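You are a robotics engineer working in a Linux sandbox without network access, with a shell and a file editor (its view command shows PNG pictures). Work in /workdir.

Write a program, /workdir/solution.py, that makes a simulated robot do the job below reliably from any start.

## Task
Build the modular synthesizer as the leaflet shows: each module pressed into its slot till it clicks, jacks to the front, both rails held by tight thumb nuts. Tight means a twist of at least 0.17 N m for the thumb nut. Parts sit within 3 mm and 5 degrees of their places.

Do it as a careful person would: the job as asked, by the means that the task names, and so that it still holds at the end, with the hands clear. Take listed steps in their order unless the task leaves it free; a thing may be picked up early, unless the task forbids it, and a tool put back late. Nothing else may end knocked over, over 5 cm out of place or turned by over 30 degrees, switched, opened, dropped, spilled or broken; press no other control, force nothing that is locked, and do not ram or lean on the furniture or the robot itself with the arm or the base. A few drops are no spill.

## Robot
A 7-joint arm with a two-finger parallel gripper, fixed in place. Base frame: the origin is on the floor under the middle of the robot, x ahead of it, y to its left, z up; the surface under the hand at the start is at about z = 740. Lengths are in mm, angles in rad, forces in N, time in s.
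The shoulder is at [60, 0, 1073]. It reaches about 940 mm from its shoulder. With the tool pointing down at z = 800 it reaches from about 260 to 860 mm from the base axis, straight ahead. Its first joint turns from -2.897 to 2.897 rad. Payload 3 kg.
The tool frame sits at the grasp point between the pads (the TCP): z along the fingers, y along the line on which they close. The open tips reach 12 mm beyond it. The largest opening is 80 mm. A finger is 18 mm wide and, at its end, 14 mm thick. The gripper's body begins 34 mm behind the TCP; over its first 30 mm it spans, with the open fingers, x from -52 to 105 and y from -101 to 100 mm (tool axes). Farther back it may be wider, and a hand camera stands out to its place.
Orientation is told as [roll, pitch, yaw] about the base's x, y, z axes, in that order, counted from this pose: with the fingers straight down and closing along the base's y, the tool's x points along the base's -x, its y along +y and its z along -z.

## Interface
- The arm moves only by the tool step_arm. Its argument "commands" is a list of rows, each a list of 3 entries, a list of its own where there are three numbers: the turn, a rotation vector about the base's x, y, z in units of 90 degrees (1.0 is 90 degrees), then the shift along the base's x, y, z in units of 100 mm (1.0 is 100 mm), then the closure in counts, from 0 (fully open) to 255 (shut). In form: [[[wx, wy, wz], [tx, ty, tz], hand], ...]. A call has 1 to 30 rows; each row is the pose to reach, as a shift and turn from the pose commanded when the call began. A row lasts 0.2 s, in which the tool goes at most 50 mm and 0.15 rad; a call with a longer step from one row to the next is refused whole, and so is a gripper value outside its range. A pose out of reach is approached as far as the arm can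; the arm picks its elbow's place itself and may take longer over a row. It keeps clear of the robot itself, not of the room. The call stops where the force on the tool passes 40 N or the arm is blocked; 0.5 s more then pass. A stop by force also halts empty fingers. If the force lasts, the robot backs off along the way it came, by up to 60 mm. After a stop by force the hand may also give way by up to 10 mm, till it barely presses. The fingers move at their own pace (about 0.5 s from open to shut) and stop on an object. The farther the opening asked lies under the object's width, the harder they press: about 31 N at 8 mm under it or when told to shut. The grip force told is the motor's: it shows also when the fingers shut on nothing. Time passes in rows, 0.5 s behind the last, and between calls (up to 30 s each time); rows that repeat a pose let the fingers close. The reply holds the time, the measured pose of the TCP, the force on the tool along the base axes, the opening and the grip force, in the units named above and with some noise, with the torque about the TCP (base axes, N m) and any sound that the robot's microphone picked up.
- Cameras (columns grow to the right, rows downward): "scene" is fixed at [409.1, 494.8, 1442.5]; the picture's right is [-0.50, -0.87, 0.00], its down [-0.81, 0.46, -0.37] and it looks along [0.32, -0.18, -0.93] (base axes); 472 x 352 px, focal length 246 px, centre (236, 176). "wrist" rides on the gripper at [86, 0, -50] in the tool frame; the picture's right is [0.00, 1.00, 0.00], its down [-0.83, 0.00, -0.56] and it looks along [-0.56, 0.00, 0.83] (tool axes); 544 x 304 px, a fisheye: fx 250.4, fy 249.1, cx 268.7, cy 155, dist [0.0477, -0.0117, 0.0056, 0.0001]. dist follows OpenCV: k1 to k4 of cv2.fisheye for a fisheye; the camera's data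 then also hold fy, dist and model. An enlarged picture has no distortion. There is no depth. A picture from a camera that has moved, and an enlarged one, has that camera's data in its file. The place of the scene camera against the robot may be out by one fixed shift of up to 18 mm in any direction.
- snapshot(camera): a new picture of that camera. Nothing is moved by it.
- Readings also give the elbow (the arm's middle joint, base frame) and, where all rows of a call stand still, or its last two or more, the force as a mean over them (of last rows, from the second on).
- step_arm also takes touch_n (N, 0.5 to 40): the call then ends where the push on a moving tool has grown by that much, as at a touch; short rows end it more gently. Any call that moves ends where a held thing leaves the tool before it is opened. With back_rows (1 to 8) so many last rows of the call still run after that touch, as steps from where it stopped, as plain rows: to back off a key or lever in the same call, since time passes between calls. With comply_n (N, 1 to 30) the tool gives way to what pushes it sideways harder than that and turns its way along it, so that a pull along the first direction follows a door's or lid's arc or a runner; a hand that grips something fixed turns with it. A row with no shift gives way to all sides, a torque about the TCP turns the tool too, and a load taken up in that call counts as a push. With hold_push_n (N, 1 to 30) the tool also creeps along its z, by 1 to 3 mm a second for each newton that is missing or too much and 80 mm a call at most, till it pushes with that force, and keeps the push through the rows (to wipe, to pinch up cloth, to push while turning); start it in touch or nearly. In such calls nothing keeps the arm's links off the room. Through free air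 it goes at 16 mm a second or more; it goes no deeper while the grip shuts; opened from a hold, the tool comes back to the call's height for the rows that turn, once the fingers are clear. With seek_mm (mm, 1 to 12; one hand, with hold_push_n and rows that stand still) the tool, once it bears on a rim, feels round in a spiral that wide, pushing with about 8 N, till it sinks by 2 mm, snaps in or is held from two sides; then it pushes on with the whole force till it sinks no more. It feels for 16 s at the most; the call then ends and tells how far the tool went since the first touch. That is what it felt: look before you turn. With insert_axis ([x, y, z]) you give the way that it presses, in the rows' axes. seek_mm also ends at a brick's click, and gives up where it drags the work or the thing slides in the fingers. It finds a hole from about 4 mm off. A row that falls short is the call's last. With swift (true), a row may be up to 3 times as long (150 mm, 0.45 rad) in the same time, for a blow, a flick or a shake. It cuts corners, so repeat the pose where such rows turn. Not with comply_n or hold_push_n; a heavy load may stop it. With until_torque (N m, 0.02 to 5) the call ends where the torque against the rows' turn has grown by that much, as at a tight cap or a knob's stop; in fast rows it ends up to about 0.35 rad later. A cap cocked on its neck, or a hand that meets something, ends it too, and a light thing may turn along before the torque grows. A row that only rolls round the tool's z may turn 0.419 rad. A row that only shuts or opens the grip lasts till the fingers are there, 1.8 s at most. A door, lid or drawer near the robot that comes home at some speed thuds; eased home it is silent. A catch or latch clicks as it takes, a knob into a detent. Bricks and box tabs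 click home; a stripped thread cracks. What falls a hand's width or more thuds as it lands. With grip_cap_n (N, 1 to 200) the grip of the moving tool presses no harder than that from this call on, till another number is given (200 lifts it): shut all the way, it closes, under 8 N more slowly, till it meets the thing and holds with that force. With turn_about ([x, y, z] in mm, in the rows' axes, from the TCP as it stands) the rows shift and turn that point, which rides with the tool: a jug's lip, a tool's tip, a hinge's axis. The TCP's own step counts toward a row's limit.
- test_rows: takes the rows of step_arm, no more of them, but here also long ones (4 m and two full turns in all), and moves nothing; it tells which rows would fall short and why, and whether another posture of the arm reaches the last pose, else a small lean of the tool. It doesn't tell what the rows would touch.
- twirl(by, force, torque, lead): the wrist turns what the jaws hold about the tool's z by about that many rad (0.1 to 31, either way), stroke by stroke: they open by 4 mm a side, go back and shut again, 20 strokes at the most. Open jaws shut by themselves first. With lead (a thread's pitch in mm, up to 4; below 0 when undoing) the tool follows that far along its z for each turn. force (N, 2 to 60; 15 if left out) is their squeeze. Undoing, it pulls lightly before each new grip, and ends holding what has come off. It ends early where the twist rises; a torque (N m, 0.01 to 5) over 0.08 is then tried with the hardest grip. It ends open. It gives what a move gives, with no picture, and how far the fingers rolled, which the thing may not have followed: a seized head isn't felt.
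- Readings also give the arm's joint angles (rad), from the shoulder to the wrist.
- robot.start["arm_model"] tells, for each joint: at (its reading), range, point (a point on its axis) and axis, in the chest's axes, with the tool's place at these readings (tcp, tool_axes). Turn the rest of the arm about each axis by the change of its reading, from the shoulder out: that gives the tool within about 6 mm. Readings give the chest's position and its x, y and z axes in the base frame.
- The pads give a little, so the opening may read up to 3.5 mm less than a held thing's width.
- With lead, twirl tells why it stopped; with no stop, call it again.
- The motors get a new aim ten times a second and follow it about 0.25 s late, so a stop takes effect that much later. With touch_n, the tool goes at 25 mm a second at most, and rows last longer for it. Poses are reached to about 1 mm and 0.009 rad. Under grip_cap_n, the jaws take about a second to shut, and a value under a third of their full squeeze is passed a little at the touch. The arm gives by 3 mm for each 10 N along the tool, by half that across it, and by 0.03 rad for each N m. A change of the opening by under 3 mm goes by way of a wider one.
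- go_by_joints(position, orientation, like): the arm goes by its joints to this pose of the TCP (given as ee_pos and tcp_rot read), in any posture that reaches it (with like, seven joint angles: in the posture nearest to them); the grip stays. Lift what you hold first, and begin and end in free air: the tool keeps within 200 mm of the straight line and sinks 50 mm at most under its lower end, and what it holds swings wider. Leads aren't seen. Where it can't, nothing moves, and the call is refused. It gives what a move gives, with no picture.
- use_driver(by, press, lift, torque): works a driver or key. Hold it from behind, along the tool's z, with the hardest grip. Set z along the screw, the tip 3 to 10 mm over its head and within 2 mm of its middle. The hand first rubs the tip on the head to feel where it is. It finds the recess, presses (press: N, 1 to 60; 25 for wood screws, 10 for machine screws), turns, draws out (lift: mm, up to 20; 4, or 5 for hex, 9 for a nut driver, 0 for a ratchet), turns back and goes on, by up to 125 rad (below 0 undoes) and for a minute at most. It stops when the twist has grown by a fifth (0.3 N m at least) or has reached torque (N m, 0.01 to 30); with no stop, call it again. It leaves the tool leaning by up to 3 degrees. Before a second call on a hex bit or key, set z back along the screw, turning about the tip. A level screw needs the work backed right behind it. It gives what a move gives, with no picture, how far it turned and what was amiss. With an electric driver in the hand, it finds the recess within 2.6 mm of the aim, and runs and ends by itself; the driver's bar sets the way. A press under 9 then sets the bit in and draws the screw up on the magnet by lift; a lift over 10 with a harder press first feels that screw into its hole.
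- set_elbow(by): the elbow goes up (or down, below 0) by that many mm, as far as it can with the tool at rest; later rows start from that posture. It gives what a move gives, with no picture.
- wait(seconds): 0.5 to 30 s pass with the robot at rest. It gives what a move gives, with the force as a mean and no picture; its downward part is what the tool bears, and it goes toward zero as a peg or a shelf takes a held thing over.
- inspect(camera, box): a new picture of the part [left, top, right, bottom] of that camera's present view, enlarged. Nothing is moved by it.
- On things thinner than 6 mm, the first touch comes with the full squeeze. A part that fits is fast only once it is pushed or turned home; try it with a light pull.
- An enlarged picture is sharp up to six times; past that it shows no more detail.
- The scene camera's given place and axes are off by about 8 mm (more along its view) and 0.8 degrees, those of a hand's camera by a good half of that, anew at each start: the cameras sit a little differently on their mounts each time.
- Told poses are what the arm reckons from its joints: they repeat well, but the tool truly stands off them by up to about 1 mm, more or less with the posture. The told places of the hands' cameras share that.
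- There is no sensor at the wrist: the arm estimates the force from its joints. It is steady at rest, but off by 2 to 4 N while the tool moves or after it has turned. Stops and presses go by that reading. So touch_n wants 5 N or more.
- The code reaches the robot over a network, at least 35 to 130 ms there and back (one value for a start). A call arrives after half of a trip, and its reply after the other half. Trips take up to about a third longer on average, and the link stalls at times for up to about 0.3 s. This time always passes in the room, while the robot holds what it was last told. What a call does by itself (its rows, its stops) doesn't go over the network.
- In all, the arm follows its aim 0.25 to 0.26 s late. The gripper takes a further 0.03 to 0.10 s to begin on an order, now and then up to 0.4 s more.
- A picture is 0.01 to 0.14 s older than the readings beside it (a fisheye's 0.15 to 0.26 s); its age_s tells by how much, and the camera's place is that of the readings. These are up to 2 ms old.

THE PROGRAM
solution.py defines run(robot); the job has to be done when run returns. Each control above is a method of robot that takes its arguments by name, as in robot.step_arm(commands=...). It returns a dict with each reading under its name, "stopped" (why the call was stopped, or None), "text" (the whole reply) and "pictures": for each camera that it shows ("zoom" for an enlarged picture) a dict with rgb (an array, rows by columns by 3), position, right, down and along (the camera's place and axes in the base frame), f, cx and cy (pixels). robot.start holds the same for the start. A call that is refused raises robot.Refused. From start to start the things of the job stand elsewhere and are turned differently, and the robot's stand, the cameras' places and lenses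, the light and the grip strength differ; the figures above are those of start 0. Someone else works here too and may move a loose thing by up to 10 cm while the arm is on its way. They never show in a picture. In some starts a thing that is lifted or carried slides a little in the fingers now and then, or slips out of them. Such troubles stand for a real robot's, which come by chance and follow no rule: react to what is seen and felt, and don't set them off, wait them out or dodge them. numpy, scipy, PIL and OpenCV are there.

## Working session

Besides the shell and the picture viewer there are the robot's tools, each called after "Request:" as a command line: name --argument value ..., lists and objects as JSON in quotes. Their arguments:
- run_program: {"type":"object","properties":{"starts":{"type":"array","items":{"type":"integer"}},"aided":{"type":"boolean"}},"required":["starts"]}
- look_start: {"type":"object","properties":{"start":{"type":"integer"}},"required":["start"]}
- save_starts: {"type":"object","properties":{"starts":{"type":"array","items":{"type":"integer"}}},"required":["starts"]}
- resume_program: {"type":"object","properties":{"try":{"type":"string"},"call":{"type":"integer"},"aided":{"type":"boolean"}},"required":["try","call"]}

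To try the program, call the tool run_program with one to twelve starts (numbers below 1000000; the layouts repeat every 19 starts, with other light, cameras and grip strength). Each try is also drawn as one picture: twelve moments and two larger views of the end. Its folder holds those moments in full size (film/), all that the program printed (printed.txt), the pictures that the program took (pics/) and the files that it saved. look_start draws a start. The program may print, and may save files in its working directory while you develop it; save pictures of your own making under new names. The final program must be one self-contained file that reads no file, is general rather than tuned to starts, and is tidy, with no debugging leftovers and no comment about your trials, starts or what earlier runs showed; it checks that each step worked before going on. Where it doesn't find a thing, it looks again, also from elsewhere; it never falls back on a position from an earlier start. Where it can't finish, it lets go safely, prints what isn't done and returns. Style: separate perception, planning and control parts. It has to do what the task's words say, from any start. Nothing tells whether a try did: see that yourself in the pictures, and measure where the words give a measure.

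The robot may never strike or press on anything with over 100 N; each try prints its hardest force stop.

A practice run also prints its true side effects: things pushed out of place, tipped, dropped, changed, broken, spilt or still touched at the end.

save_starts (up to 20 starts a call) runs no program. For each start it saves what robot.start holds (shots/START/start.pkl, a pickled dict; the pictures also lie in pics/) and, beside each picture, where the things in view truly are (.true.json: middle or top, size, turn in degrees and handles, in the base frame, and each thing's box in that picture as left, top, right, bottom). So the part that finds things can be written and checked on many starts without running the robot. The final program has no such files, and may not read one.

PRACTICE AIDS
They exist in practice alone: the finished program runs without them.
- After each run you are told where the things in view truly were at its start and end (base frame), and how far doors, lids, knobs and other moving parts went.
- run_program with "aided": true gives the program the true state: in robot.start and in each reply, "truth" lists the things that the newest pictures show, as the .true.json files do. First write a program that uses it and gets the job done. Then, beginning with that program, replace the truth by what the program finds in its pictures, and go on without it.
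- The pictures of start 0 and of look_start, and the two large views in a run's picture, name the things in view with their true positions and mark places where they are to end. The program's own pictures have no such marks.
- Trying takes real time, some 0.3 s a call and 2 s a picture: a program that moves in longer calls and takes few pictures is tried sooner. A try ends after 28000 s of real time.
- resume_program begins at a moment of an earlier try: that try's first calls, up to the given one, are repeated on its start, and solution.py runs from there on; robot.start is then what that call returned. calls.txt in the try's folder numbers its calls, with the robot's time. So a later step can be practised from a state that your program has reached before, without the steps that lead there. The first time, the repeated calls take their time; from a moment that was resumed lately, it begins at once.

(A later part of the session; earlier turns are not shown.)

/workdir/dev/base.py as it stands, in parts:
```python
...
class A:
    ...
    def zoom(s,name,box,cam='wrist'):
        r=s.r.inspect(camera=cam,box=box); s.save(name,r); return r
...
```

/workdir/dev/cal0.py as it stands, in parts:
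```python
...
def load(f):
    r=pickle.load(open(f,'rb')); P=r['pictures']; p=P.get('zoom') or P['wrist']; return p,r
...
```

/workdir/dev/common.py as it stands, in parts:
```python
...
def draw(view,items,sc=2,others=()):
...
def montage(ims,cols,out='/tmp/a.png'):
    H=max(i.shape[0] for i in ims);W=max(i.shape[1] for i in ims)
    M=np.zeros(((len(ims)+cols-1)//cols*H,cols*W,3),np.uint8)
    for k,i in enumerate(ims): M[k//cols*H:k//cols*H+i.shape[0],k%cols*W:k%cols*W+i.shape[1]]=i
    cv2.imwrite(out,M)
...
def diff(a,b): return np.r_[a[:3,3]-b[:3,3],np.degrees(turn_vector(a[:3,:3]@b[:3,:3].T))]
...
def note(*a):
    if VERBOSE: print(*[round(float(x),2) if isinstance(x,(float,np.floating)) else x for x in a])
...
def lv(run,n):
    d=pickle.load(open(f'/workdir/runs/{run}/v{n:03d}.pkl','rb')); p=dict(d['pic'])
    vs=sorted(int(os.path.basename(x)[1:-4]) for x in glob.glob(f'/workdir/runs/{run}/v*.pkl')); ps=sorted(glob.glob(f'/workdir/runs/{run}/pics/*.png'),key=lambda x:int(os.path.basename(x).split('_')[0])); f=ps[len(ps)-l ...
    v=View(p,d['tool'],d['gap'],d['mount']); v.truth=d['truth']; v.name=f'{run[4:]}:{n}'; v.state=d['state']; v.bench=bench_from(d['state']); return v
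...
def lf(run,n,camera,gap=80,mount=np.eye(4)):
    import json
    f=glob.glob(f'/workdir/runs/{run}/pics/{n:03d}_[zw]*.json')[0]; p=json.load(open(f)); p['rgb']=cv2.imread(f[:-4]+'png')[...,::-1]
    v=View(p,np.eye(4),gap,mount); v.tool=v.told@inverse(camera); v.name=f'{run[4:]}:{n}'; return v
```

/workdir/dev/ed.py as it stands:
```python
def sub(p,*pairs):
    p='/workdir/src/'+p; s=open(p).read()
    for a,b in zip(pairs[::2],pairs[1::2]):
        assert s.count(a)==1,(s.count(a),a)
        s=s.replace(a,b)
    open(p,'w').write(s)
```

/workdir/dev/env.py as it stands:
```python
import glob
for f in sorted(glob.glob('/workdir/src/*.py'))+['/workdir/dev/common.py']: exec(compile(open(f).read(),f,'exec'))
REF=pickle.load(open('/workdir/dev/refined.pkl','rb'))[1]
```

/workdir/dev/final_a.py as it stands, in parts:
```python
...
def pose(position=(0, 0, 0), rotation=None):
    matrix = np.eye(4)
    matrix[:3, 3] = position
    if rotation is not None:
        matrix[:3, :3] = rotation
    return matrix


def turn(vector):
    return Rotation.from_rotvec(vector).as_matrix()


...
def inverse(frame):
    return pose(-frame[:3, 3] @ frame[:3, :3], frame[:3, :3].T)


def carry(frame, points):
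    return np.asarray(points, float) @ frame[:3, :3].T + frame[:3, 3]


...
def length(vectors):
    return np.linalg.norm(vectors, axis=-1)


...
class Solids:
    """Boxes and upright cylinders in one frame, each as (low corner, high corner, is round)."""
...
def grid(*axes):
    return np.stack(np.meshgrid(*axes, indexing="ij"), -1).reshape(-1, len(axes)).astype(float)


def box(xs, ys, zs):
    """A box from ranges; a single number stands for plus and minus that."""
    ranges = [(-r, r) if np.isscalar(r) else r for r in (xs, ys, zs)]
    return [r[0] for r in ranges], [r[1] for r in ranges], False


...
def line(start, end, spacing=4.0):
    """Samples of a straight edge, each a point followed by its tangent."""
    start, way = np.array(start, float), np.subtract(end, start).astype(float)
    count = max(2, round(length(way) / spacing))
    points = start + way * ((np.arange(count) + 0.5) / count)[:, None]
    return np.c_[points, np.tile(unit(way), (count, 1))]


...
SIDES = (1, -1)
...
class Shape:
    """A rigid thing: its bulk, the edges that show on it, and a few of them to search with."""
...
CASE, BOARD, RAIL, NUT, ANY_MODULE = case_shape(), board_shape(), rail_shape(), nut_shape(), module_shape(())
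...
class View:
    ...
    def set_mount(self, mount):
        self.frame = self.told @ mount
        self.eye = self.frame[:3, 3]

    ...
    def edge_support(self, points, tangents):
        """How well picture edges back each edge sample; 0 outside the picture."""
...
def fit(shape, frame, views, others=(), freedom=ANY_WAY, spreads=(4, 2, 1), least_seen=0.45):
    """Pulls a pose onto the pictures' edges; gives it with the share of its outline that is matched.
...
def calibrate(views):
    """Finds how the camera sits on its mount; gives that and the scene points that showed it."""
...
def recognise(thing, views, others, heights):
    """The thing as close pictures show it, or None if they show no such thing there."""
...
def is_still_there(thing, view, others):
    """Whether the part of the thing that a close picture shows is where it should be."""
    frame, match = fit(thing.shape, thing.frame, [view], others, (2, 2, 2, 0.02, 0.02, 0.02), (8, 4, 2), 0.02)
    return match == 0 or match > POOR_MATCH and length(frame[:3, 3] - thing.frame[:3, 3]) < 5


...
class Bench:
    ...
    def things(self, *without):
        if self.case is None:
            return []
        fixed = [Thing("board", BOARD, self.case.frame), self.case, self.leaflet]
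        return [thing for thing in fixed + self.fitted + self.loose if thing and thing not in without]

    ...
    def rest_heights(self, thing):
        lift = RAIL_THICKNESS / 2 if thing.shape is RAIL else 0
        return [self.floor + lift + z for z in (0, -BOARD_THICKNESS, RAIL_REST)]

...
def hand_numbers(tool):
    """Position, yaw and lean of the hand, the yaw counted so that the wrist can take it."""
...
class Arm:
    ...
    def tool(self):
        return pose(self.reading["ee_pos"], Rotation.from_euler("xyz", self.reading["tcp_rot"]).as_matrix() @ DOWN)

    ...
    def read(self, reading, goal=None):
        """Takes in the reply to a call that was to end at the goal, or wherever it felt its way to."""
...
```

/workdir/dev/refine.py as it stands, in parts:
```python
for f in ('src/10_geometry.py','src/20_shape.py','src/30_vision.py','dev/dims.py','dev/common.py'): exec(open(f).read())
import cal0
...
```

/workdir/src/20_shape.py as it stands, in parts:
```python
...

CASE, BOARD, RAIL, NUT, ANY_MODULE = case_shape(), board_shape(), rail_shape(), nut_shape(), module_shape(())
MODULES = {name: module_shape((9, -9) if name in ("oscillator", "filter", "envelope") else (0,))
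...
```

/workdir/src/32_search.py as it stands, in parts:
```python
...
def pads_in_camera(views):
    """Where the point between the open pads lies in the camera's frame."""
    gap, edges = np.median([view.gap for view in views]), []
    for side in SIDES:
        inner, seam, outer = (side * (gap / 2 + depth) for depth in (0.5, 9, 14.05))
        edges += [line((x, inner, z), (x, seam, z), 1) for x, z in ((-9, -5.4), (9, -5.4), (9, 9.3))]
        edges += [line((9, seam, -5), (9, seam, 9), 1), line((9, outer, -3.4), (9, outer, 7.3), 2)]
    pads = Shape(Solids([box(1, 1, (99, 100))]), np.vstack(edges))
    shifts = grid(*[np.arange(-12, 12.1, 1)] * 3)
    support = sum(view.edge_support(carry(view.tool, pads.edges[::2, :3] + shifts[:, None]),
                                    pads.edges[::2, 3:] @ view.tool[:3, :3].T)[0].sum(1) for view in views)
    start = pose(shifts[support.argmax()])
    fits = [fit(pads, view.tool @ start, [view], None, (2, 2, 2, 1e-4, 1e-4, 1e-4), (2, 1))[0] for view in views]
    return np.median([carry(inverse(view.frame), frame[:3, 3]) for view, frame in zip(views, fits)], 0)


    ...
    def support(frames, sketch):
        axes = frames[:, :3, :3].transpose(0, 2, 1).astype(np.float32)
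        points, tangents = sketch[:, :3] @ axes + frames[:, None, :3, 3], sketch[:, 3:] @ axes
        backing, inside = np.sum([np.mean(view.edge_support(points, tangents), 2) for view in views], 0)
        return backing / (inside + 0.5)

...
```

View /tmp/a.png

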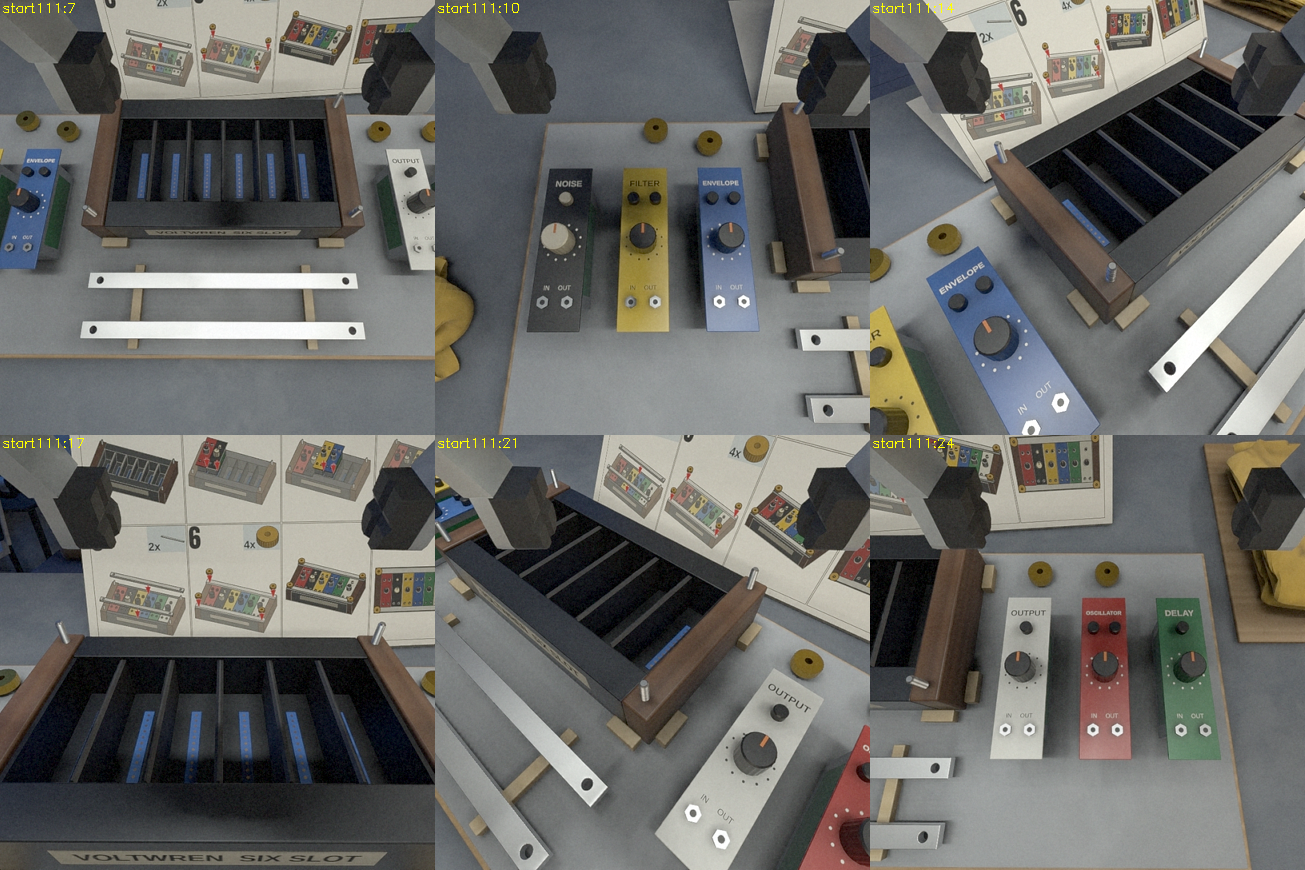

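```bash
cd /workdir && cat > /tmp/t.py <<'EOF'
exec(open('/workdir/dev/env.py').read())
v0=lv('028_start111',238); cam=inverse(v0.tool)@v0.told; b=v0.bench
m=pose([4.56,1.02,6.16],turn(np.radians([-.06,.4,-.39])))
R='027_start111'
ims=[]
nut=min([t for t in b.loose],key=lambda t:length(t.middle-[795,310,760]))
for c,s in ((297,301),(309,314)):
    v=lf(R,c,cam,80,m); seen=recognise(nut,[v],b.things(nut),b.rest_heights(nut))
    w=lf(R,s,cam,38,m); print(is_still_there(seen,w,b.things(nut)), hand_numbers(w.tool), carry(w.tool,Z*30))
    ims+=[draw(v,[(NUT,seen.frame)],.7),draw(w,[(NUT,seen.frame)],.7)]
b=lv('028_start111',198).bench
rail=min([t for t in b.loose],key=lambda t:length(t.middle-[606,110,766]))
for c,s in ((241,245),(254,258)):
    v=lf(R,c,cam,80,m); seen=recognise(rail,[v],b.things(rail),b.rest_heights(rail)) or rail
    w=lf(R,s,cam,30,m); print(is_still_there(seen,w,b.things(rail)), hand_numbers(w.tool), carry(w.tool,Z*30))
    ims+=[draw(v,[(RAIL,seen.frame)],.7),draw(w,[(RAIL,seen.frame)],.7)]
montage(ims,4)
EOF
python3 /tmp/t.py
```

```text
confirm nut [795.55 311.83 760.29] [ 0.89  1.13  0.45  0.   -0.    0.01] 0.6 
still [-1.74  1.06  0.5   0.09 -0.15  0.  ] 0.82
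True [787.66 318.47 800.51  -1.05  -0.26  -0.15] [792.1  310.83 771.84]
confirm nut [794.23 311.2  759.95] [-0.43  0.5   0.11  0.   -0.   -0.  ] 0.74 
still [-0.47  1.86  1.15  0.08 -0.14  0.  ] 0.8
True [786.57 317.91 800.63  -1.05  -0.26  -0.15] [791.03 310.28 771.96]
confirm rail [605.73 111.06 765.24] [-0.42 -0.16 -0.15 -0.    0.    0.  ] 0.91 
still [ 0.7  -0.45 -0.36  0.11  0.12 -0.01] 0.67
True [604.03 109.77 807.16   1.57  -0.     0.  ] [603.91 109.65 777.16]
confirm rail [606.07 111.43 765.26] [-0.09  0.21 -0.13 -0.    0.    0.03] 0.92 
still [-0.23 -0.57 -0.43 -0.17 -0.02  0.11] 0.84
True [603.46 109.65 807.75  -1.57  -0.    -0.  ] [603.57 109.6  777.75]
```

View /tmp/a.png

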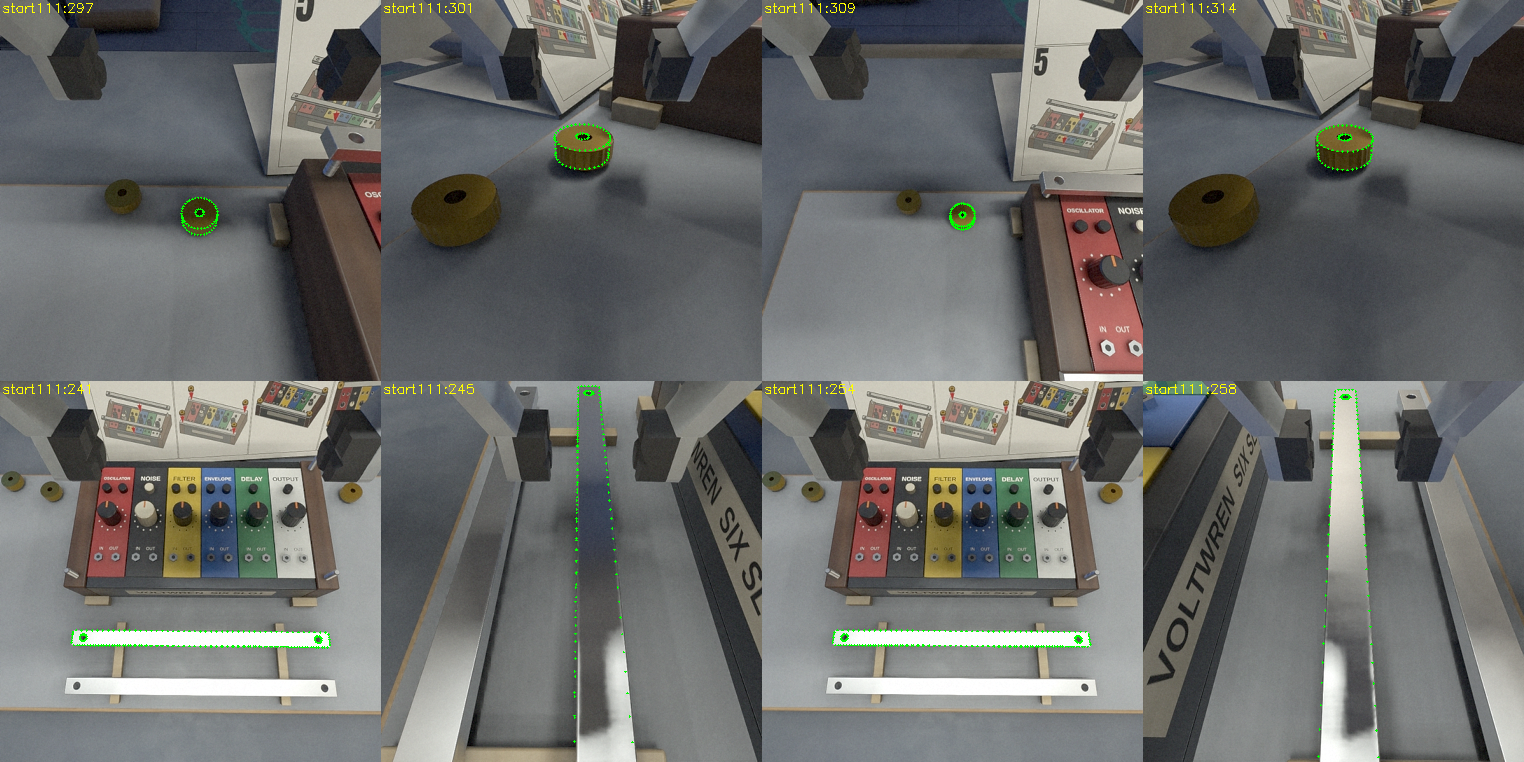

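```bash
cd /workdir && nproc && cat > /tmp/t.py <<'EOF'
exec(open('/workdir/dev/env.py').read())
vs=[lv('028_start111',n) for n in (6,9,12,15,18,21)]
for v in vs: print(diff(inverse(v.tool)@v.told,inverse(vs[0].tool)@vs[0].told))
cam=inverse(vs[0].tool)@vs[0].told
old=pads_in_camera
def pads_in_camera(views):
    r=old(views); print('  pads',r, diff(inverse(views[0].told)@views[0].frame,np.eye(4))); return r
rng=np.random.default_rng(0)
for k in range(8):
    ws=[lf('027_start111',n,cam,min(80,80+rng.normal()*.2)) for n in (7,10,14,17,21,24)]
    for w in ws: w.tool=w.tool@pose(rng.normal(size=3)*.1,turn(rng.normal(size=3)*.0007))
    m2,p=calibrate(ws); print(diff(m2,np.eye(4)),len(p))
EOF
python3 /tmp/t.py
```

```text
2
[0. 0. 0. 0. 0. 0.]
[-0.41  0.16 -0.13  0.05  0.11 -0.03]
[ 0.19  0.44  0.07 -0.06  0.04  0.03]
[ 0.07  0.47  0.08 -0.01  0.09  0.06]
[-0.48  0.15  0.51  0.05  0.11  0.07]
[-0.04  0.46  0.21  0.08  0.1  -0.03]
  pads [-5.61 41.67 83.69] [ 4.86  0.84  7.34 -0.07  0.56 -0.36]
  pads [-5.64 41.66 83.68] [ 4.5   1.05  6.13 -0.06  0.44 -0.38]
[ 4.58  1.07  6.14 -0.06  0.4  -0.39] 768
  pads [-5.61 41.68 83.68] [ 4.86  0.84  7.34 -0.07  0.56 -0.36]
  pads [-5.64 41.68 83.66] [ 4.53  0.92  6.2  -0.07  0.43 -0.38]
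[ 4.62  0.92  6.23 -0.07  0.39 -0.39] 768
  pads [-5.61 41.66 83.69] [ 4.86  0.84  7.34 -0.07  0.56 -0.36]
  pads [-5.64 41.67 83.67] [ 4.48  1.03  6.16 -0.06  0.44 -0.38]
[ 4.56  1.03  6.18 -0.06  0.4  -0.39] 768
  pads [-5.61 41.61 83.56] [ 4.86  0.84  7.34 -0.07  0.56 -0.36]
  pads [-5.64 41.61 83.53] [ 4.51  1.12  6.27 -0.06  0.44 -0.38]
[ 4.59  1.12  6.29 -0.06  0.4  -0.39] 768
  pads [-5.62 41.66 83.69] [ 4.86  0.84  7.34 -0.07  0.56 -0.36]
  pads [-5.65 41.66 83.67] [ 4.49  1.01  6.11 -0.07  0.44 -0.38]
[ 4.57  1.02  6.14 -0.06  0.4  -0.39] 768
  pads [-5.62 41.67 83.7 ] [ 4.86  0.84  7.34 -0.07  0.56 -0.36]
  pads [-5.65 41.68 83.65] [ 4.49  1.07  6.1  -0.06  0.44 -0.38]
[ 4.57  1.06  6.15 -0.06  0.4  -0.39] 768
  pads [-5.62 41.68 83.71] [ 4.86  0.84  7.34 -0.07  0.56 -0.36]
  pads [-5.65 41.66 83.68] [ 4.55  1.06  6.01 -0.06  0.43 -0.38]
[ 4.63  1.08  6.04 -0.06  0.39 -0.39] 768
  pads [-5.61 41.66 83.67] [ 4.86  0.84  7.34 -0.07  0.56 -0.36]
  pads [-5.64 41.66 83.64] [ 4.44  0.96  6.18 -0.07  0.44 -0.38]
[ 4.52  0.96  6.21 -0.06  0.4  -0.39] 768
```

```bash
cd /workdir && cat > /tmp/t.py <<'EOF'
exec(open('/workdir/dev/env.py').read())
vs=[lv('028_start111',n) for n in (6,9,12,15,18,21)]
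cam=np.mean([inverse(v.tool)@v.told for v in vs],0)
A=sorted(int(os.path.basename(x)[:3]) for x in glob.glob('runs/027_start111/pics/*zoom.png'))
B=sorted(int(os.path.basename(x)[:3]) for x in glob.glob('runs/028_start111/pics/*zoom.png'))
TB=[lf('028_start111',n,cam).tool for n in B]
for n in A[:48]:
    t=lf('027_start111',n,cam).tool; k=int(np.argmin([length(diff(t,u)) for u in TB])); print(n,B[k],hand_numbers(t),diff(t,TB[k]))
EOF
python3 /tmp/t.py; diff runs/027_start111/solution.py runs/028_start111/solution.py | grep '^<'
```

```text
7 7 [ 638.87  103.2  1014.18   -0.      0.      0.26] [ 0.06 -0.35  0.25 -0.06  0.37  0.42]
10 10 [691.39 357.36 959.61  -0.01   0.01   0.25] [ 0.48 -0.45  1.08  0.05  0.02 -0.01]
14 14 [679.5  234.07 935.11  -0.71   0.     0.  ] [0.37 0.94 0.49 0.04 0.33 0.36]
17 17 [698.19 102.57 934.15  -0.01  -0.    -0.3 ] [-0.02  0.32 -0.21  0.24  0.06  0.13]
21 21 [677.75 -27.14 934.63   0.69   0.     0.  ] [0.24 0.23 0.66 0.04 0.24 0.16]
24 24 [ 686.48 -152.    959.2    -0.01    0.      0.25] [ 0.4   0.1   0.6   0.09 -0.08  0.07]
28 28 [ 689.62 -157.05  900.      0.      0.      0.11] [-2.72 -2.29  2.23  0.19  0.12  0.16]
32 32 [ 676.65 -155.66  846.09    0.     -0.     -0.  ] [-3.7  -1.62  1.71 -0.11 -0.34  0.18]
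39 39 [729.22 206.84 873.23   0.    -0.     0.  ] [-1.86 -1.42  0.6  -0.25  0.07  0.2 ]
59 59 [731.92 205.76 905.23   0.     0.     0.  ] [-2.6  -2.23  2.45 -0.07  0.23  0.09]
63 63 [690.66 438.16 901.31   0.     0.     0.1 ] [-1.71 -1.94  3.13  0.03 -0.09  0.09]
67 67 [676.67 438.1  847.04   0.     0.     0.  ] [-3.7  -2.34  2.47 -0.15 -0.11  0.19]
74 74 [728.67 167.7  874.54   0.     0.     0.  ] [-3.6  -2.05  2.57 -0.14 -0.11  0.18]
94 94 [731.47 166.75 904.13   0.    -0.    -0.  ] [-3.9  -2.45  1.29  0.05  0.01  0.21]
98 98 [689.9  373.04 900.25  -0.     0.     0.1 ] [-2.6  -2.31  2.06 -0.09  0.1   0.2 ]
102 102 [676.84 373.49 846.65  -0.     0.     0.01] [-2.86 -2.31  1.94 -0.2   0.18 -0.16]
108 10 [682.33 373.23 988.15  -0.     0.     0.25] [-8.58 15.42 29.61 -0.02 -0.17  0.6 ]
111 63 [665.81 425.73 901.67  -0.    -0.     0.1 ] [-26.55 -14.37   3.49  -0.1    0.15  -0.12]
116 67 [654.54 425.4  846.41  -0.1    0.     0.  ] [-25.83 -15.05   1.83  -0.17  -0.01  -5.42]
122 108 [728.69 128.56 874.75  -0.    -0.    -0.  ] [-3.32 -1.64  1.59  0.15 -0.2   0.35]
141 128 [731.75 127.84 905.84  -0.     0.     0.  ] [-4.27 -2.15  2.83 -0.1   0.31 -0.05]
144 132 [690.07 307.73 899.82   0.    -0.     0.1 ] [-2.68 -2.65  1.69 -0.28  0.08 -0.12]
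149 136 [676.66 308.58 846.27  -0.    -0.     0.  ] [-3.93 -2.14  1.75 -0.28  0.03  0.27]
155 142 [728.76  88.91 873.46  -0.    -0.     0.  ] [-3.99 -2.4   1.11 -0.15 -0.    0.22]
174 161 [732.08  88.21 903.78  -0.    -0.     0.  ] [-3.44 -2.61  1.5  -0.04 -0.07  0.09]
177 165 [ 690.28 -222.53  899.96    0.     -0.      0.1 ] [-2.39 -2.39  1.93 -0.07  0.19  0.13]
181 169 [ 676.86 -221.86  847.14    0.     -0.      0.  ] [-3.81 -3.1   3.08 -0.19  0.01  0.05]
187 175 [728.57  49.86 874.09   0.     0.    -0.  ] [-4.56 -2.8   1.81  0.14 -0.28 -0.02]
206 193 [732.25  49.13 905.22   0.     0.     0.  ] [-3.67 -2.34  2.35 -0.11 -0.03  0.37]
209 197 [689.9  -91.23 901.39  -0.     0.     0.1 ] [-2.7  -2.21  3.61 -0.07 -0.   -0.03]
213 201 [677.23 -91.46 847.13  -0.    -0.    -0.  ] [-3.4  -2.98  2.86 -0.28 -0.23 -0.03]
219 207 [728.93  11.48 875.03  -0.    -0.    -0.  ] [-3.82 -2.13  2.03  0.04 -0.09  0.02]
237 225 [732.37  10.82 905.26  -0.    -0.     0.  ] [-3.58 -2.02  2.23 -0.28 -0.02 -0.05]
241 228 [663.84 108.85 989.28  -0.     0.     0.3 ] [-2.77 -2.47  2.33  0.08 -0.03 -0.14]
245 233 [604.11 109.69 806.84   1.57  -0.     0.  ] [-2.58 -2.92  2.13 -0.24  0.34 -0.28]
250 250 [640.59 108.71 984.49  -0.    -0.     0.4 ] [23.37 -1.99 -2.94 -0.18  5.81  0.04]
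254 228 [663.79 108.85 990.52  -0.    -0.     0.3 ] [-2.82 -2.47  3.57 -0.12 -0.06 -0.19]
258 108 [603.38 109.72 807.43  -1.57  -0.    -0.  ] [-128.63  -20.47  -65.73    0.15   -0.43  -89.56]
272 247 [ 770.25  108.96 1023.42   -0.      0.      0.1 ] [-2.12 -2.47  2.38  0.14  0.02 -0.15]
275 250 [615.4  108.7  989.03   0.    -0.     0.3 ] [-1.82 -2.01  1.59 -0.07  0.1   0.16]
280 255 [555.91 109.19 807.65  -1.57   0.    -0.  ] [ -3.49  -2.22   2.53  -0.28  -0.18 179.77]
294 269 [ 638.78  108.63 1023.27   -0.     -0.      0.1 ] [-1.21 -1.89  2.16 -0.29  0.11 -0.14]
297 272 [789.67 308.23 874.73   0.    -0.    -0.04] [-0.97 -2.58  1.26 -0.15  0.09  0.09]
301 276 [787.6  318.4  800.18  -1.05  -0.26  -0.15] [-2.84 -1.48  1.32  0.19  0.11 -0.07]
306 10 [766.66 309.38 986.23  -0.     0.     0.1 ] [ 75.75 -48.43  27.7    0.05  -8.62   0.61]
309 272 [775.27 308.72 949.15  -0.     0.     0.1 ] [-15.37  -2.1   75.68   0.05   8.43   0.04]
314 276 [786.51 317.85 800.3   -1.05  -0.26  -0.15] [-3.93 -2.04  1.44  0.22  0.04 -0.15]
319 228 [ 693.89   71.51 1007.98    0.8    -0.      0.  ] [ 27.27 -39.81  21.03   6.88 -16.18  45.4 ]
```

```bash
cd /workdir && cat > /tmp/t.py <<'EOF'
exec(open('/workdir/dev/env.py').read())
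vs=[lv('028_start111',n) for n in (6,9,12,15,18,21)]
cam=np.mean([inverse(v.tool)@v.told for v in vs],0)
old=pads_in_camera
def pads_in_camera(views):
    r=old(views); print('  pads',r, diff(inverse(views[0].told)@views[0].frame,np.eye(4))); return r
rng=np.random.default_rng(0)
for k in range(14):
    ws=[lf('027_start111',n,cam,min(80,80+rng.normal()*.2)) for n in (7,10,14,17,21,24)]
    for w in ws: w.tool=w.tool@pose(rng.normal(size=3)*.3,turn(rng.normal(size=3)*.001))
    m2,p=calibrate(ws); print(diff(m2,np.eye(4)),len(p))
EOF
python3 /tmp/t.py
```

```text
  pads [-5.62 41.66 83.7 ] [ 4.86  0.84  7.34 -0.07  0.56 -0.36]
  pads [-5.64 41.66 83.68] [ 4.3   1.24  5.86 -0.06  0.45 -0.39]
[ 4.38  1.25  5.88 -0.06  0.41 -0.39] 768
  pads [-5.62 41.67 83.68] [ 4.86  0.84  7.34 -0.07  0.56 -0.36]
  pads [-5.65 41.68 83.65] [ 4.41  0.85  6.07 -0.07  0.44 -0.38]
[ 4.49  0.84  6.1  -0.06  0.4  -0.39] 768
  pads [-3.35 43.77 87.13] [ 4.86  0.84  7.34 -0.07  0.56 -0.36]
  pads [-5.61 41.65 83.71] [ 1.82 -0.9   2.56 -0.06  0.56 -0.38]
[ 4.29  1.18  5.93 -0.06  0.41 -0.39] 768
  pads [-5.62 41.6  83.57] [ 4.86  0.84  7.34 -0.07  0.56 -0.36]
  pads [-5.65 41.6  83.54] [ 4.33  1.32  6.03 -0.06  0.45 -0.39]
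[ 4.41  1.33  6.06 -0.06  0.41 -0.39] 768
  pads [-5.63 41.66 83.7 ] [ 4.86  0.84  7.34 -0.07  0.56 -0.36]
  pads [-5.65 41.65 83.67] [ 4.25  1.1   5.82 -0.06  0.45 -0.38]
[ 4.33  1.11  5.85 -0.06  0.41 -0.39] 768
  pads [-5.63 41.66 83.68] [ 4.86  0.84  7.34 -0.07  0.56 -0.36]
  pads [-5.65 41.67 83.65] [ 4.24  1.28  5.83 -0.06  0.45 -0.39]
[ 4.32  1.27  5.86 -0.06  0.41 -0.39] 768
  pads [-5.63 41.66 83.71] [ 4.86  0.84  7.34 -0.07  0.56 -0.36]
  pads [-5.66 41.65 83.69] [ 4.43  1.29  5.57 -0.06  0.44 -0.38]
[ 4.51  1.3   5.58 -0.06  0.4  -0.39] 768
  pads [-5.62 41.66 83.66] [ 4.86  0.84  7.34 -0.07  0.56 -0.36]
  pads [-5.64 41.65 83.64] [ 4.13  0.93  6.01 -0.06  0.45 -0.39]
[ 4.2   0.93  6.02 -0.06  0.41 -0.39] 768
  pads [-5.62 41.63 83.63] [ 4.86  0.84  7.34 -0.07  0.56 -0.36]
  pads [-5.65 41.63 83.61] [ 4.42  1.07  5.74 -0.06  0.44 -0.38]
[ 4.5   1.07  5.76 -0.06  0.4  -0.39] 768
  pads [-5.61 41.63 83.65] [ 4.86  0.84  7.34 -0.07  0.56 -0.36]
  pads [-5.63 41.62 83.64] [ 4.24  1.26  5.88 -0.06  0.45 -0.39]
[ 4.31  1.28  5.89 -0.06  0.41 -0.39] 768
  pads [-5.62 41.66 83.69] [ 4.86  0.84  7.34 -0.07  0.56 -0.36]
  pads [-5.65 41.64 83.66] [ 4.37  1.05  6.   -0.06  0.44 -0.38]
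[ 4.46  1.07  6.03 -0.06  0.4  -0.39] 768
  pads [-3.35 43.76 87.14] [ 4.86  0.84  7.34 -0.07  0.56 -0.36]
  pads [-3.35 43.76 87.13] [ 1.91 -0.89  2.58 -0.06  0.55 -0.38]
[ 1.9  -0.88  2.57 -0.05  0.53 -0.41] 760
  pads [-5.64 41.67 83.7 ] [ 4.86  0.84  7.34 -0.07  0.56 -0.36]
  pads [-5.67 41.66 83.68] [ 4.42  1.09  5.83 -0.06  0.44 -0.38]
[ 4.5   1.1   5.84 -0.06  0.4  -0.39] 768
  pads [-3.35 43.76 87.13] [ 4.86  0.84  7.34 -0.07  0.56 -0.36]
  pads [-5.62 41.66 83.69] [ 1.82 -1.01  2.5  -0.06  0.56 -0.38]
[ 4.31  1.05  5.9  -0.06  0.41 -0.39] 768
```

```bash
cd /workdir && cat > /tmp/t.py <<'EOF'
exec(open('/workdir/dev/env.py').read())
vs=[lv('028_start111',n) for n in (6,9,12,15,18,21)]
cam=np.mean([inverse(v.tool)@v.told for v in vs],0)
gap=80;edges=[]
for side in SIDES:
    inner, seam, outer = (side * (gap / 2 + depth) for depth in (0.5, 9, 14.05))
    edges += [line((x, inner, z), (x, seam, z), 1) for x, z in ((-9, -5.4), (9, -5.4), (9, 9.3))]
    edges += [line((9, seam, -5), (9, seam, 9), 1), line((9, outer, -3.4), (9, outer, 7.3), 2)]
pads = Shape(Solids([box(1, 1, (99, 100))]), np.vstack(edges))
ims=[]
for m in (pose([4.38,1.25,5.88],turn(np.radians([-.06,.41,-.39]))),pose([1.9,-.88,2.57],turn(np.radians([-.05,.53,-.41])))):
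    ws=[lf('027_start111',n,cam,80,m) for n in (7,10,14,17,21,24)]
    print([round(fit(pads,v.tool,[v],None,(2,2,2,1e-4,1e-4,1e-4),(2,1))[1],2) for v in ws])
    w=ws[0]; w.rgb=np.clip(np.mean([v.rgb for v in ws],0)*1.8,0,255).astype(np.uint8)
    ims.append(draw(w,[(pads,w.tool,1)],2.6)[:420])
montage(ims,1)
EOF
python3 /tmp/t.py; ls -d runs/02* | tr '\n' ' '
```

```text
[np.float64(0.77), np.float64(0.72), np.float64(0.75), np.float64(0.74), np.float64(0.73), np.float64(0.71)]
[np.float64(0.48), np.float64(0.51), np.float64(0.5), np.float64(0.45), np.float64(0.45), np.float64(0.47)]
runs/020_start24 runs/021_start27 runs/022_start27 runs/022_start40 runs/022_start60 runs/022_start62 runs/023_start60 runs/024_start100 runs/024_start101 runs/024_start102 runs/024_start103 runs/024_start104 runs/024_start97 runs/024_start98 runs/024_start99 runs/025_start105 runs/025_start106 runs/025_start107 runs/025_start108 runs/025_start109 runs/025_start110 runs/025_start97 runs/025_start98 runs/026_start110 runs/027_start111 runs/027_start112 runs/027_start113 runs/027_start114 runs/027_start115 runs/027_start116 runs/028_start111 
```

View /tmp/a.png

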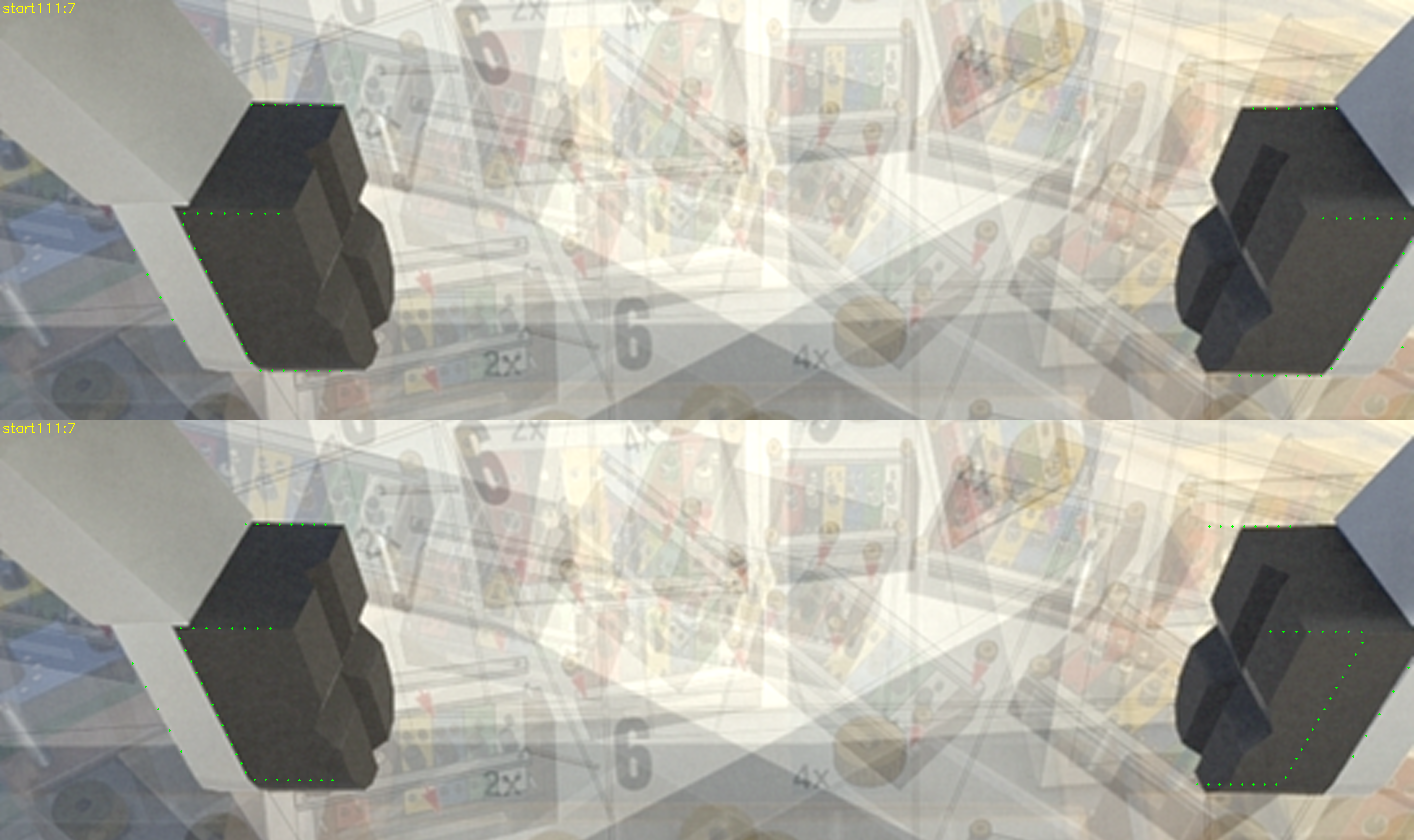

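```bash
cd /workdir && python3 - <<'EOF'
exec(open('/workdir/dev/ed.py').read())
sub('32_search.py','''    gap, edges = np.median([view.gap for view in views]), []
    for side in SIDES:
        inner, seam, outer = (side * (gap / 2 + depth) for depth in (0.5, 9, 14.05))
        edges += [line((x, inner, z), (x, seam, z), 1) for x, z in ((-9, -5.4), (9, -5.4), (9, 9.3))]
        edges += [line((9, seam, -5), (9, seam, 9), 1), line((9, outer, -3.4), (9, outer, 7.3), 2)]
    pads = Shape(Solids([box(1, 1, (99, 100))]), np.vstack(edges))
    shifts = grid(*[np.arange(-12, 12.1, 1)] * 3)
''','''    pads, shifts = pads_shape(np.mean([view.gap for view in views])), grid(*[np.arange(-12, 12.1, 1)] * 3)
''','''    start = pose(shifts[support.argmax()])
    fits = [fit(pads, view.tool @ start, [view], None, (2, 2, 2, 1e-4, 1e-4, 1e-4), (2, 1))[0] for view in views]
    return np.median([carry(inverse(view.frame), frame[:3, 3]) for view, frame in zip(views, fits)], 0)
''','''    trials = [[fit(pads, view.tool @ pose(shift), [view], None, (2, 2, 2, 1e-4, 1e-4, 1e-4), (2, 1)) for view in views]
              for shift in shifts[np.argsort(-support)[:25]]]
    best = max(trials, key=lambda fits: sum(match for _, match in fits))
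    note("pads", np.mean([m for _, m in best]), np.unique(np.round([np.mean([m for _, m in t]) for t in trials], 1)))  #DEV
    return np.median([carry(inverse(view.frame), frame[:3, 3]) for view, (frame, _) in zip(views, best)], 0)
''')
sub('20_shape.py','''CASE, BOARD, RAIL, NUT, ANY''','''def pads_shape(gap):
    """The edges of the fingertips that the wrist camera sees, in the tool's frame."""
    edges = []
    for side in SIDES:
        inner, seam, outer = (side * (gap / 2 + depth) for depth in (0.5, 9, 14.05))
        edges += [line((x, inner, z), (x, seam, z), 1) for x, z in ((-9, -5.4), (9, -5.4), (9, 9.3))]
        edges += [line((9, seam, -5), (9, seam, 9), 1), line((9, outer, -3.4), (9, outer, 7.3), 2)]
    cores = [box(8, (side * (gap / 2 + 1), side * (gap / 2 + 8)), (-4, 8)) for side in SIDES]
    return Shape(Solids(cores), np.vstack(edges))


CASE, BOARD, RAIL, NUT, ANY''')
EOF
cat > /tmp/t.py <<'EOF'
exec(open('/workdir/dev/env.py').read())
for R in sorted(glob.glob('runs/02[458]_*')):
    R=R[5:]; ns=sorted(int(os.path.basename(x)[1:-4]) for x in glob.glob(f'runs/{R}/v*.pkl'))
    D={n:pickle.load(open(f'runs/{R}/v{n:03d}.pkl','rb')) for n in ns}
    m=D[ns[8]]['mount']; vs=[lv(R,n) for n in ns[1:7]]
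    for v in vs: v.set_mount(m)
    t=time.time(); a=pads_in_camera(vs); t=time.time()-t
    VERBOSE=False
    ws=[lv(R,n) for n in ns if 32<D[n]['gap']<36][:6]
    b=pads_in_camera(ws); VERBOSE=True
    print(R,diff(m,np.eye(4))[:3],a-carry(inverse(vs[0].frame),vs[0].tool[:3,3]),b-a,[v.gap for v in vs],[v.gap for v in ws],round(t,1))
EOF
python3 /tmp/t.py
```

```text
pads 0.75 [0.5 0.6 0.7]
024_start100 [ 2.46 -1.23 -5.36] [-0.11  0.4   0.13] [-0.01 -0.1  -0.45] [80.0, 80.0, 80.0, 80.0, 80.0, 80.0] [33.5, 33.8, 33.8, 33.6, 33.7, 33.6] 2.3
pads 0.71 [0.4 0.5 0.6 0.7]
024_start101 [-1.5 -1.5 -7.5] [-0.19  0.33  0.01] [-0.05 -0.01 -0.7 ] [80.0, 80.0, 80.0, 80.0, 80.0, 80.0] [34.2, 34.2, 34.2, 34.2, 34.2, 33.9] 2.0
pads 0.76 [0.5 0.6 0.7 0.8]
024_start102 [-0.14 -0.42  1.61] [-0.28  0.06  0.22] [ 0.02 -0.12 -0.39] [80.0, 80.0, 80.0, 80.0, 80.0, 80.0] [33.6, 33.6, 33.6, 33.6, 34.0, 33.6] 2.0
pads 0.76 [0.5 0.6 0.7 0.8]
024_start103 [-0.79  4.15  7.93] [0.27 0.   0.02] [-0.04 -0.17 -0.66] [80.0, 80.0, 80.0, 80.0, 80.0, 80.0] [34.4, 34.4, 34.4, 33.6, 34.0, 34.4] 2.0
pads 0.76 [0.4 0.5 0.6 0.7 0.8]
024_start104 [-1.22  0.96  3.68] [-0.07  0.1  -0.11] [-0.   -0.17 -0.35] [80.0, 80.0, 80.0, 80.0, 80.0, 80.0] [34.4, 34.4, 34.1, 33.8, 34.1, 34.4] 1.7
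pads 0.71 [0.4 0.5 0.6 0.7]
024_start97 [ 2.52  2.07 -1.04] [ 0.01  0.13 -0.07] [-0.03 -0.05 -0.44] [80.0, 80.0, 80.0, 80.0, 80.0, 80.0] [34.4, 34.0, 34.2, 33.6, 33.4, 34.0] 2.1
pads 0.76 [0.5 0.6 0.7 0.8]
024_start98 [-0.6   1.35 -1.44] [-0.2   0.35  0.13] [-0.02 -0.06 -0.36] [80.0, 80.0, 80.0, 80.0, 80.0, 80.0] [33.9, 33.6, 33.6, 33.6, 33.6, 33.9] 2.1
pads 0.74 [0.4 0.5 0.6 0.7]
024_start99 [1.61 4.68 2.99] [-0.2   0.06 -0.  ] [-0.   -0.04 -0.28] [79.9, 79.9, 79.9, 79.9, 79.9, 79.9] [33.6, 33.6, 33.9, 33.7, 34.3, 34.0] 2.3
pads 0.74 [0.5 0.6 0.7]
025_start105 [ 1.08  0.32 -5.54] [ 0.12  0.32 -0.07] [ 0.02 -0.12 -0.49] [80.0, 80.0, 80.0, 80.0, 80.0, 80.0] [33.8, 33.4, 33.8, 33.6, 33.6, 33.6] 1.5
pads 0.73 [0.4 0.5 0.6 0.7]
025_start106 [ 1.57  3.25 10.  ] [-0.16  0.44 -0.03] [ 0.03 -0.14 -0.46] [80.0, 80.0, 80.0, 80.0, 80.0, 80.0] [34.4, 34.4, 34.0, 34.4, 34.0, 33.8] 1.5
pads 0.71 [0.5 0.6 0.7]
025_start107 [-4.87  1.87 -6.84] [-0.07  0.17  0.13] [-0.01  0.01 -0.33] [79.9, 79.9, 79.9, 79.9, 79.9, 79.9] [34.3, 33.7, 34.3, 34.3, 34.0, 34.0] 1.8
pads 0.73 [0.4 0.5 0.6 0.7]
025_start108 [-2.48 -0.28  7.07] [-0.19  0.25  0.07] [-0.02 -0.27 -0.53] [80.0, 80.0, 80.0, 80.0, 80.0, 80.0] [34.3, 34.3, 34.3, 33.9, 33.9, 33.9] 1.5
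pads 0.74 [0.5 0.6 0.7]
025_start109 [-2.5   2.27  1.82] [0.06 0.06 0.14] [-0.01 -0.15 -0.48] [80.0, 80.0, 80.0, 80.0, 80.0, 80.0] [33.4, 33.8, 33.8, 33.8, 33.4, 33.8] 2.0
pads 0.73 [0.5 0.6 0.7]
025_start110 [ 2.6   4.54 -4.08] [ 0.05 -0.05  0.27] [ 0.03  0.04 -0.27] [80.0, 80.0, 80.0, 80.0, 80.0, 80.0] [34.1, 33.8, 33.8, 34.1, 33.8, 33.8] 2.3
pads 0.71 [0.5 0.6 0.7]
025_start97 [ 2.65  2.16 -1.1 ] [ 0.1   0.13 -0.02] [-0.   -0.04 -0.68] [80.0, 80.0, 80.0, 80.0, 80.0, 80.0] [34.4, 34.0, 34.0, 33.8, 33.6, 33.4] 2.0
pads 0.77 [0.5 0.7 0.8]
025_start98 [-0.32  1.29 -1.41] [-0.17  0.44  0.09] [ 0.03 -0.01 -0.18] [80.0, 80.0, 80.0, 80.0, 80.0, 80.0] [33.9, 33.6, 33.6, 33.6, 33.9, 33.6] 1.8
pads 0.75 [0.3 0.4 0.5 0.6 0.7]
028_start111 [4.36 1.22 5.89] [-0.23  0.08 -0.22] [ 0.07 -0.21 -0.56] [80.0, 80.0, 80.0, 80.0, 80.0, 80.0] [34.5, 34.5, 33.6, 33.9, 34.2, 34.5] 1.6
```

```bash
cd /workdir && python3 - <<'EOF'
exec(open('/workdir/dev/ed.py').read())
sub('32_search.py','''    support = sum(view.edge_support(carry(view.tool, pads.edges[::2, :3] + shifts[:, None]),
                                    pads.edges[::2, 3:] @ view.tool[:3, :3].T)[0].sum(1) for view in views)
''','''    points, tangents = pads.edges[::2, :3] + shifts[:, None], pads.edges[::2, 3:]
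    backing, inside = sum(np.mean(view.edge_support(carry(view.tool, points), tangents @ view.tool[:3, :3].T), 2)
                          for view in views)
    support = backing / (inside + 0.5) - 0.01 * length(shifts)
''')
EOF
cat > /tmp/t.py <<'EOF'
exec(open('/workdir/dev/env.py').read())
vs=[lv('028_start111',n) for n in (6,9,12,15,18,21)]
cam=np.mean([inverse(v.tool)@v.told for v in vs],0)
rng=np.random.default_rng(0); VERBOSE=False
m=pose([4.86,.84,7.34],turn(np.radians([-.07,.56,-.36])))
for crop in (0,16,24,30,40):
  out=[]
  for k in range(10):
    ws=[lf('027_start111',n,cam,80,m) for n in (7,10,14,17,21,24)]
    for w in ws:
        w.tool=w.tool@pose(rng.normal(size=3)*.3,turn(rng.normal(size=3)*.001)); w.size=w.size-[crop,0]
    out.append(length(pads_in_camera(ws)-[-5.62,41.66,83.68]))
  print(crop,np.array(out))
EOF
python3 /tmp/t.py
```

```text
0 [0.01 0.03 0.03 0.03 0.03 0.03 0.01 0.02 0.03 0.03]
16 [0.01 0.03 0.02 0.   0.02 0.03 0.02 0.01 0.03 0.02]
24 [0.03 0.03 0.03 0.02 0.03 0.02 0.02 0.01 0.01 0.01]
30 [0.02 0.03 0.02 0.03 0.02 0.02 0.04 0.01 0.03 0.01]
40 [0.01 0.03 0.02 0.03 0.02 0.02 0.04 0.02 0.03 0.03]
```

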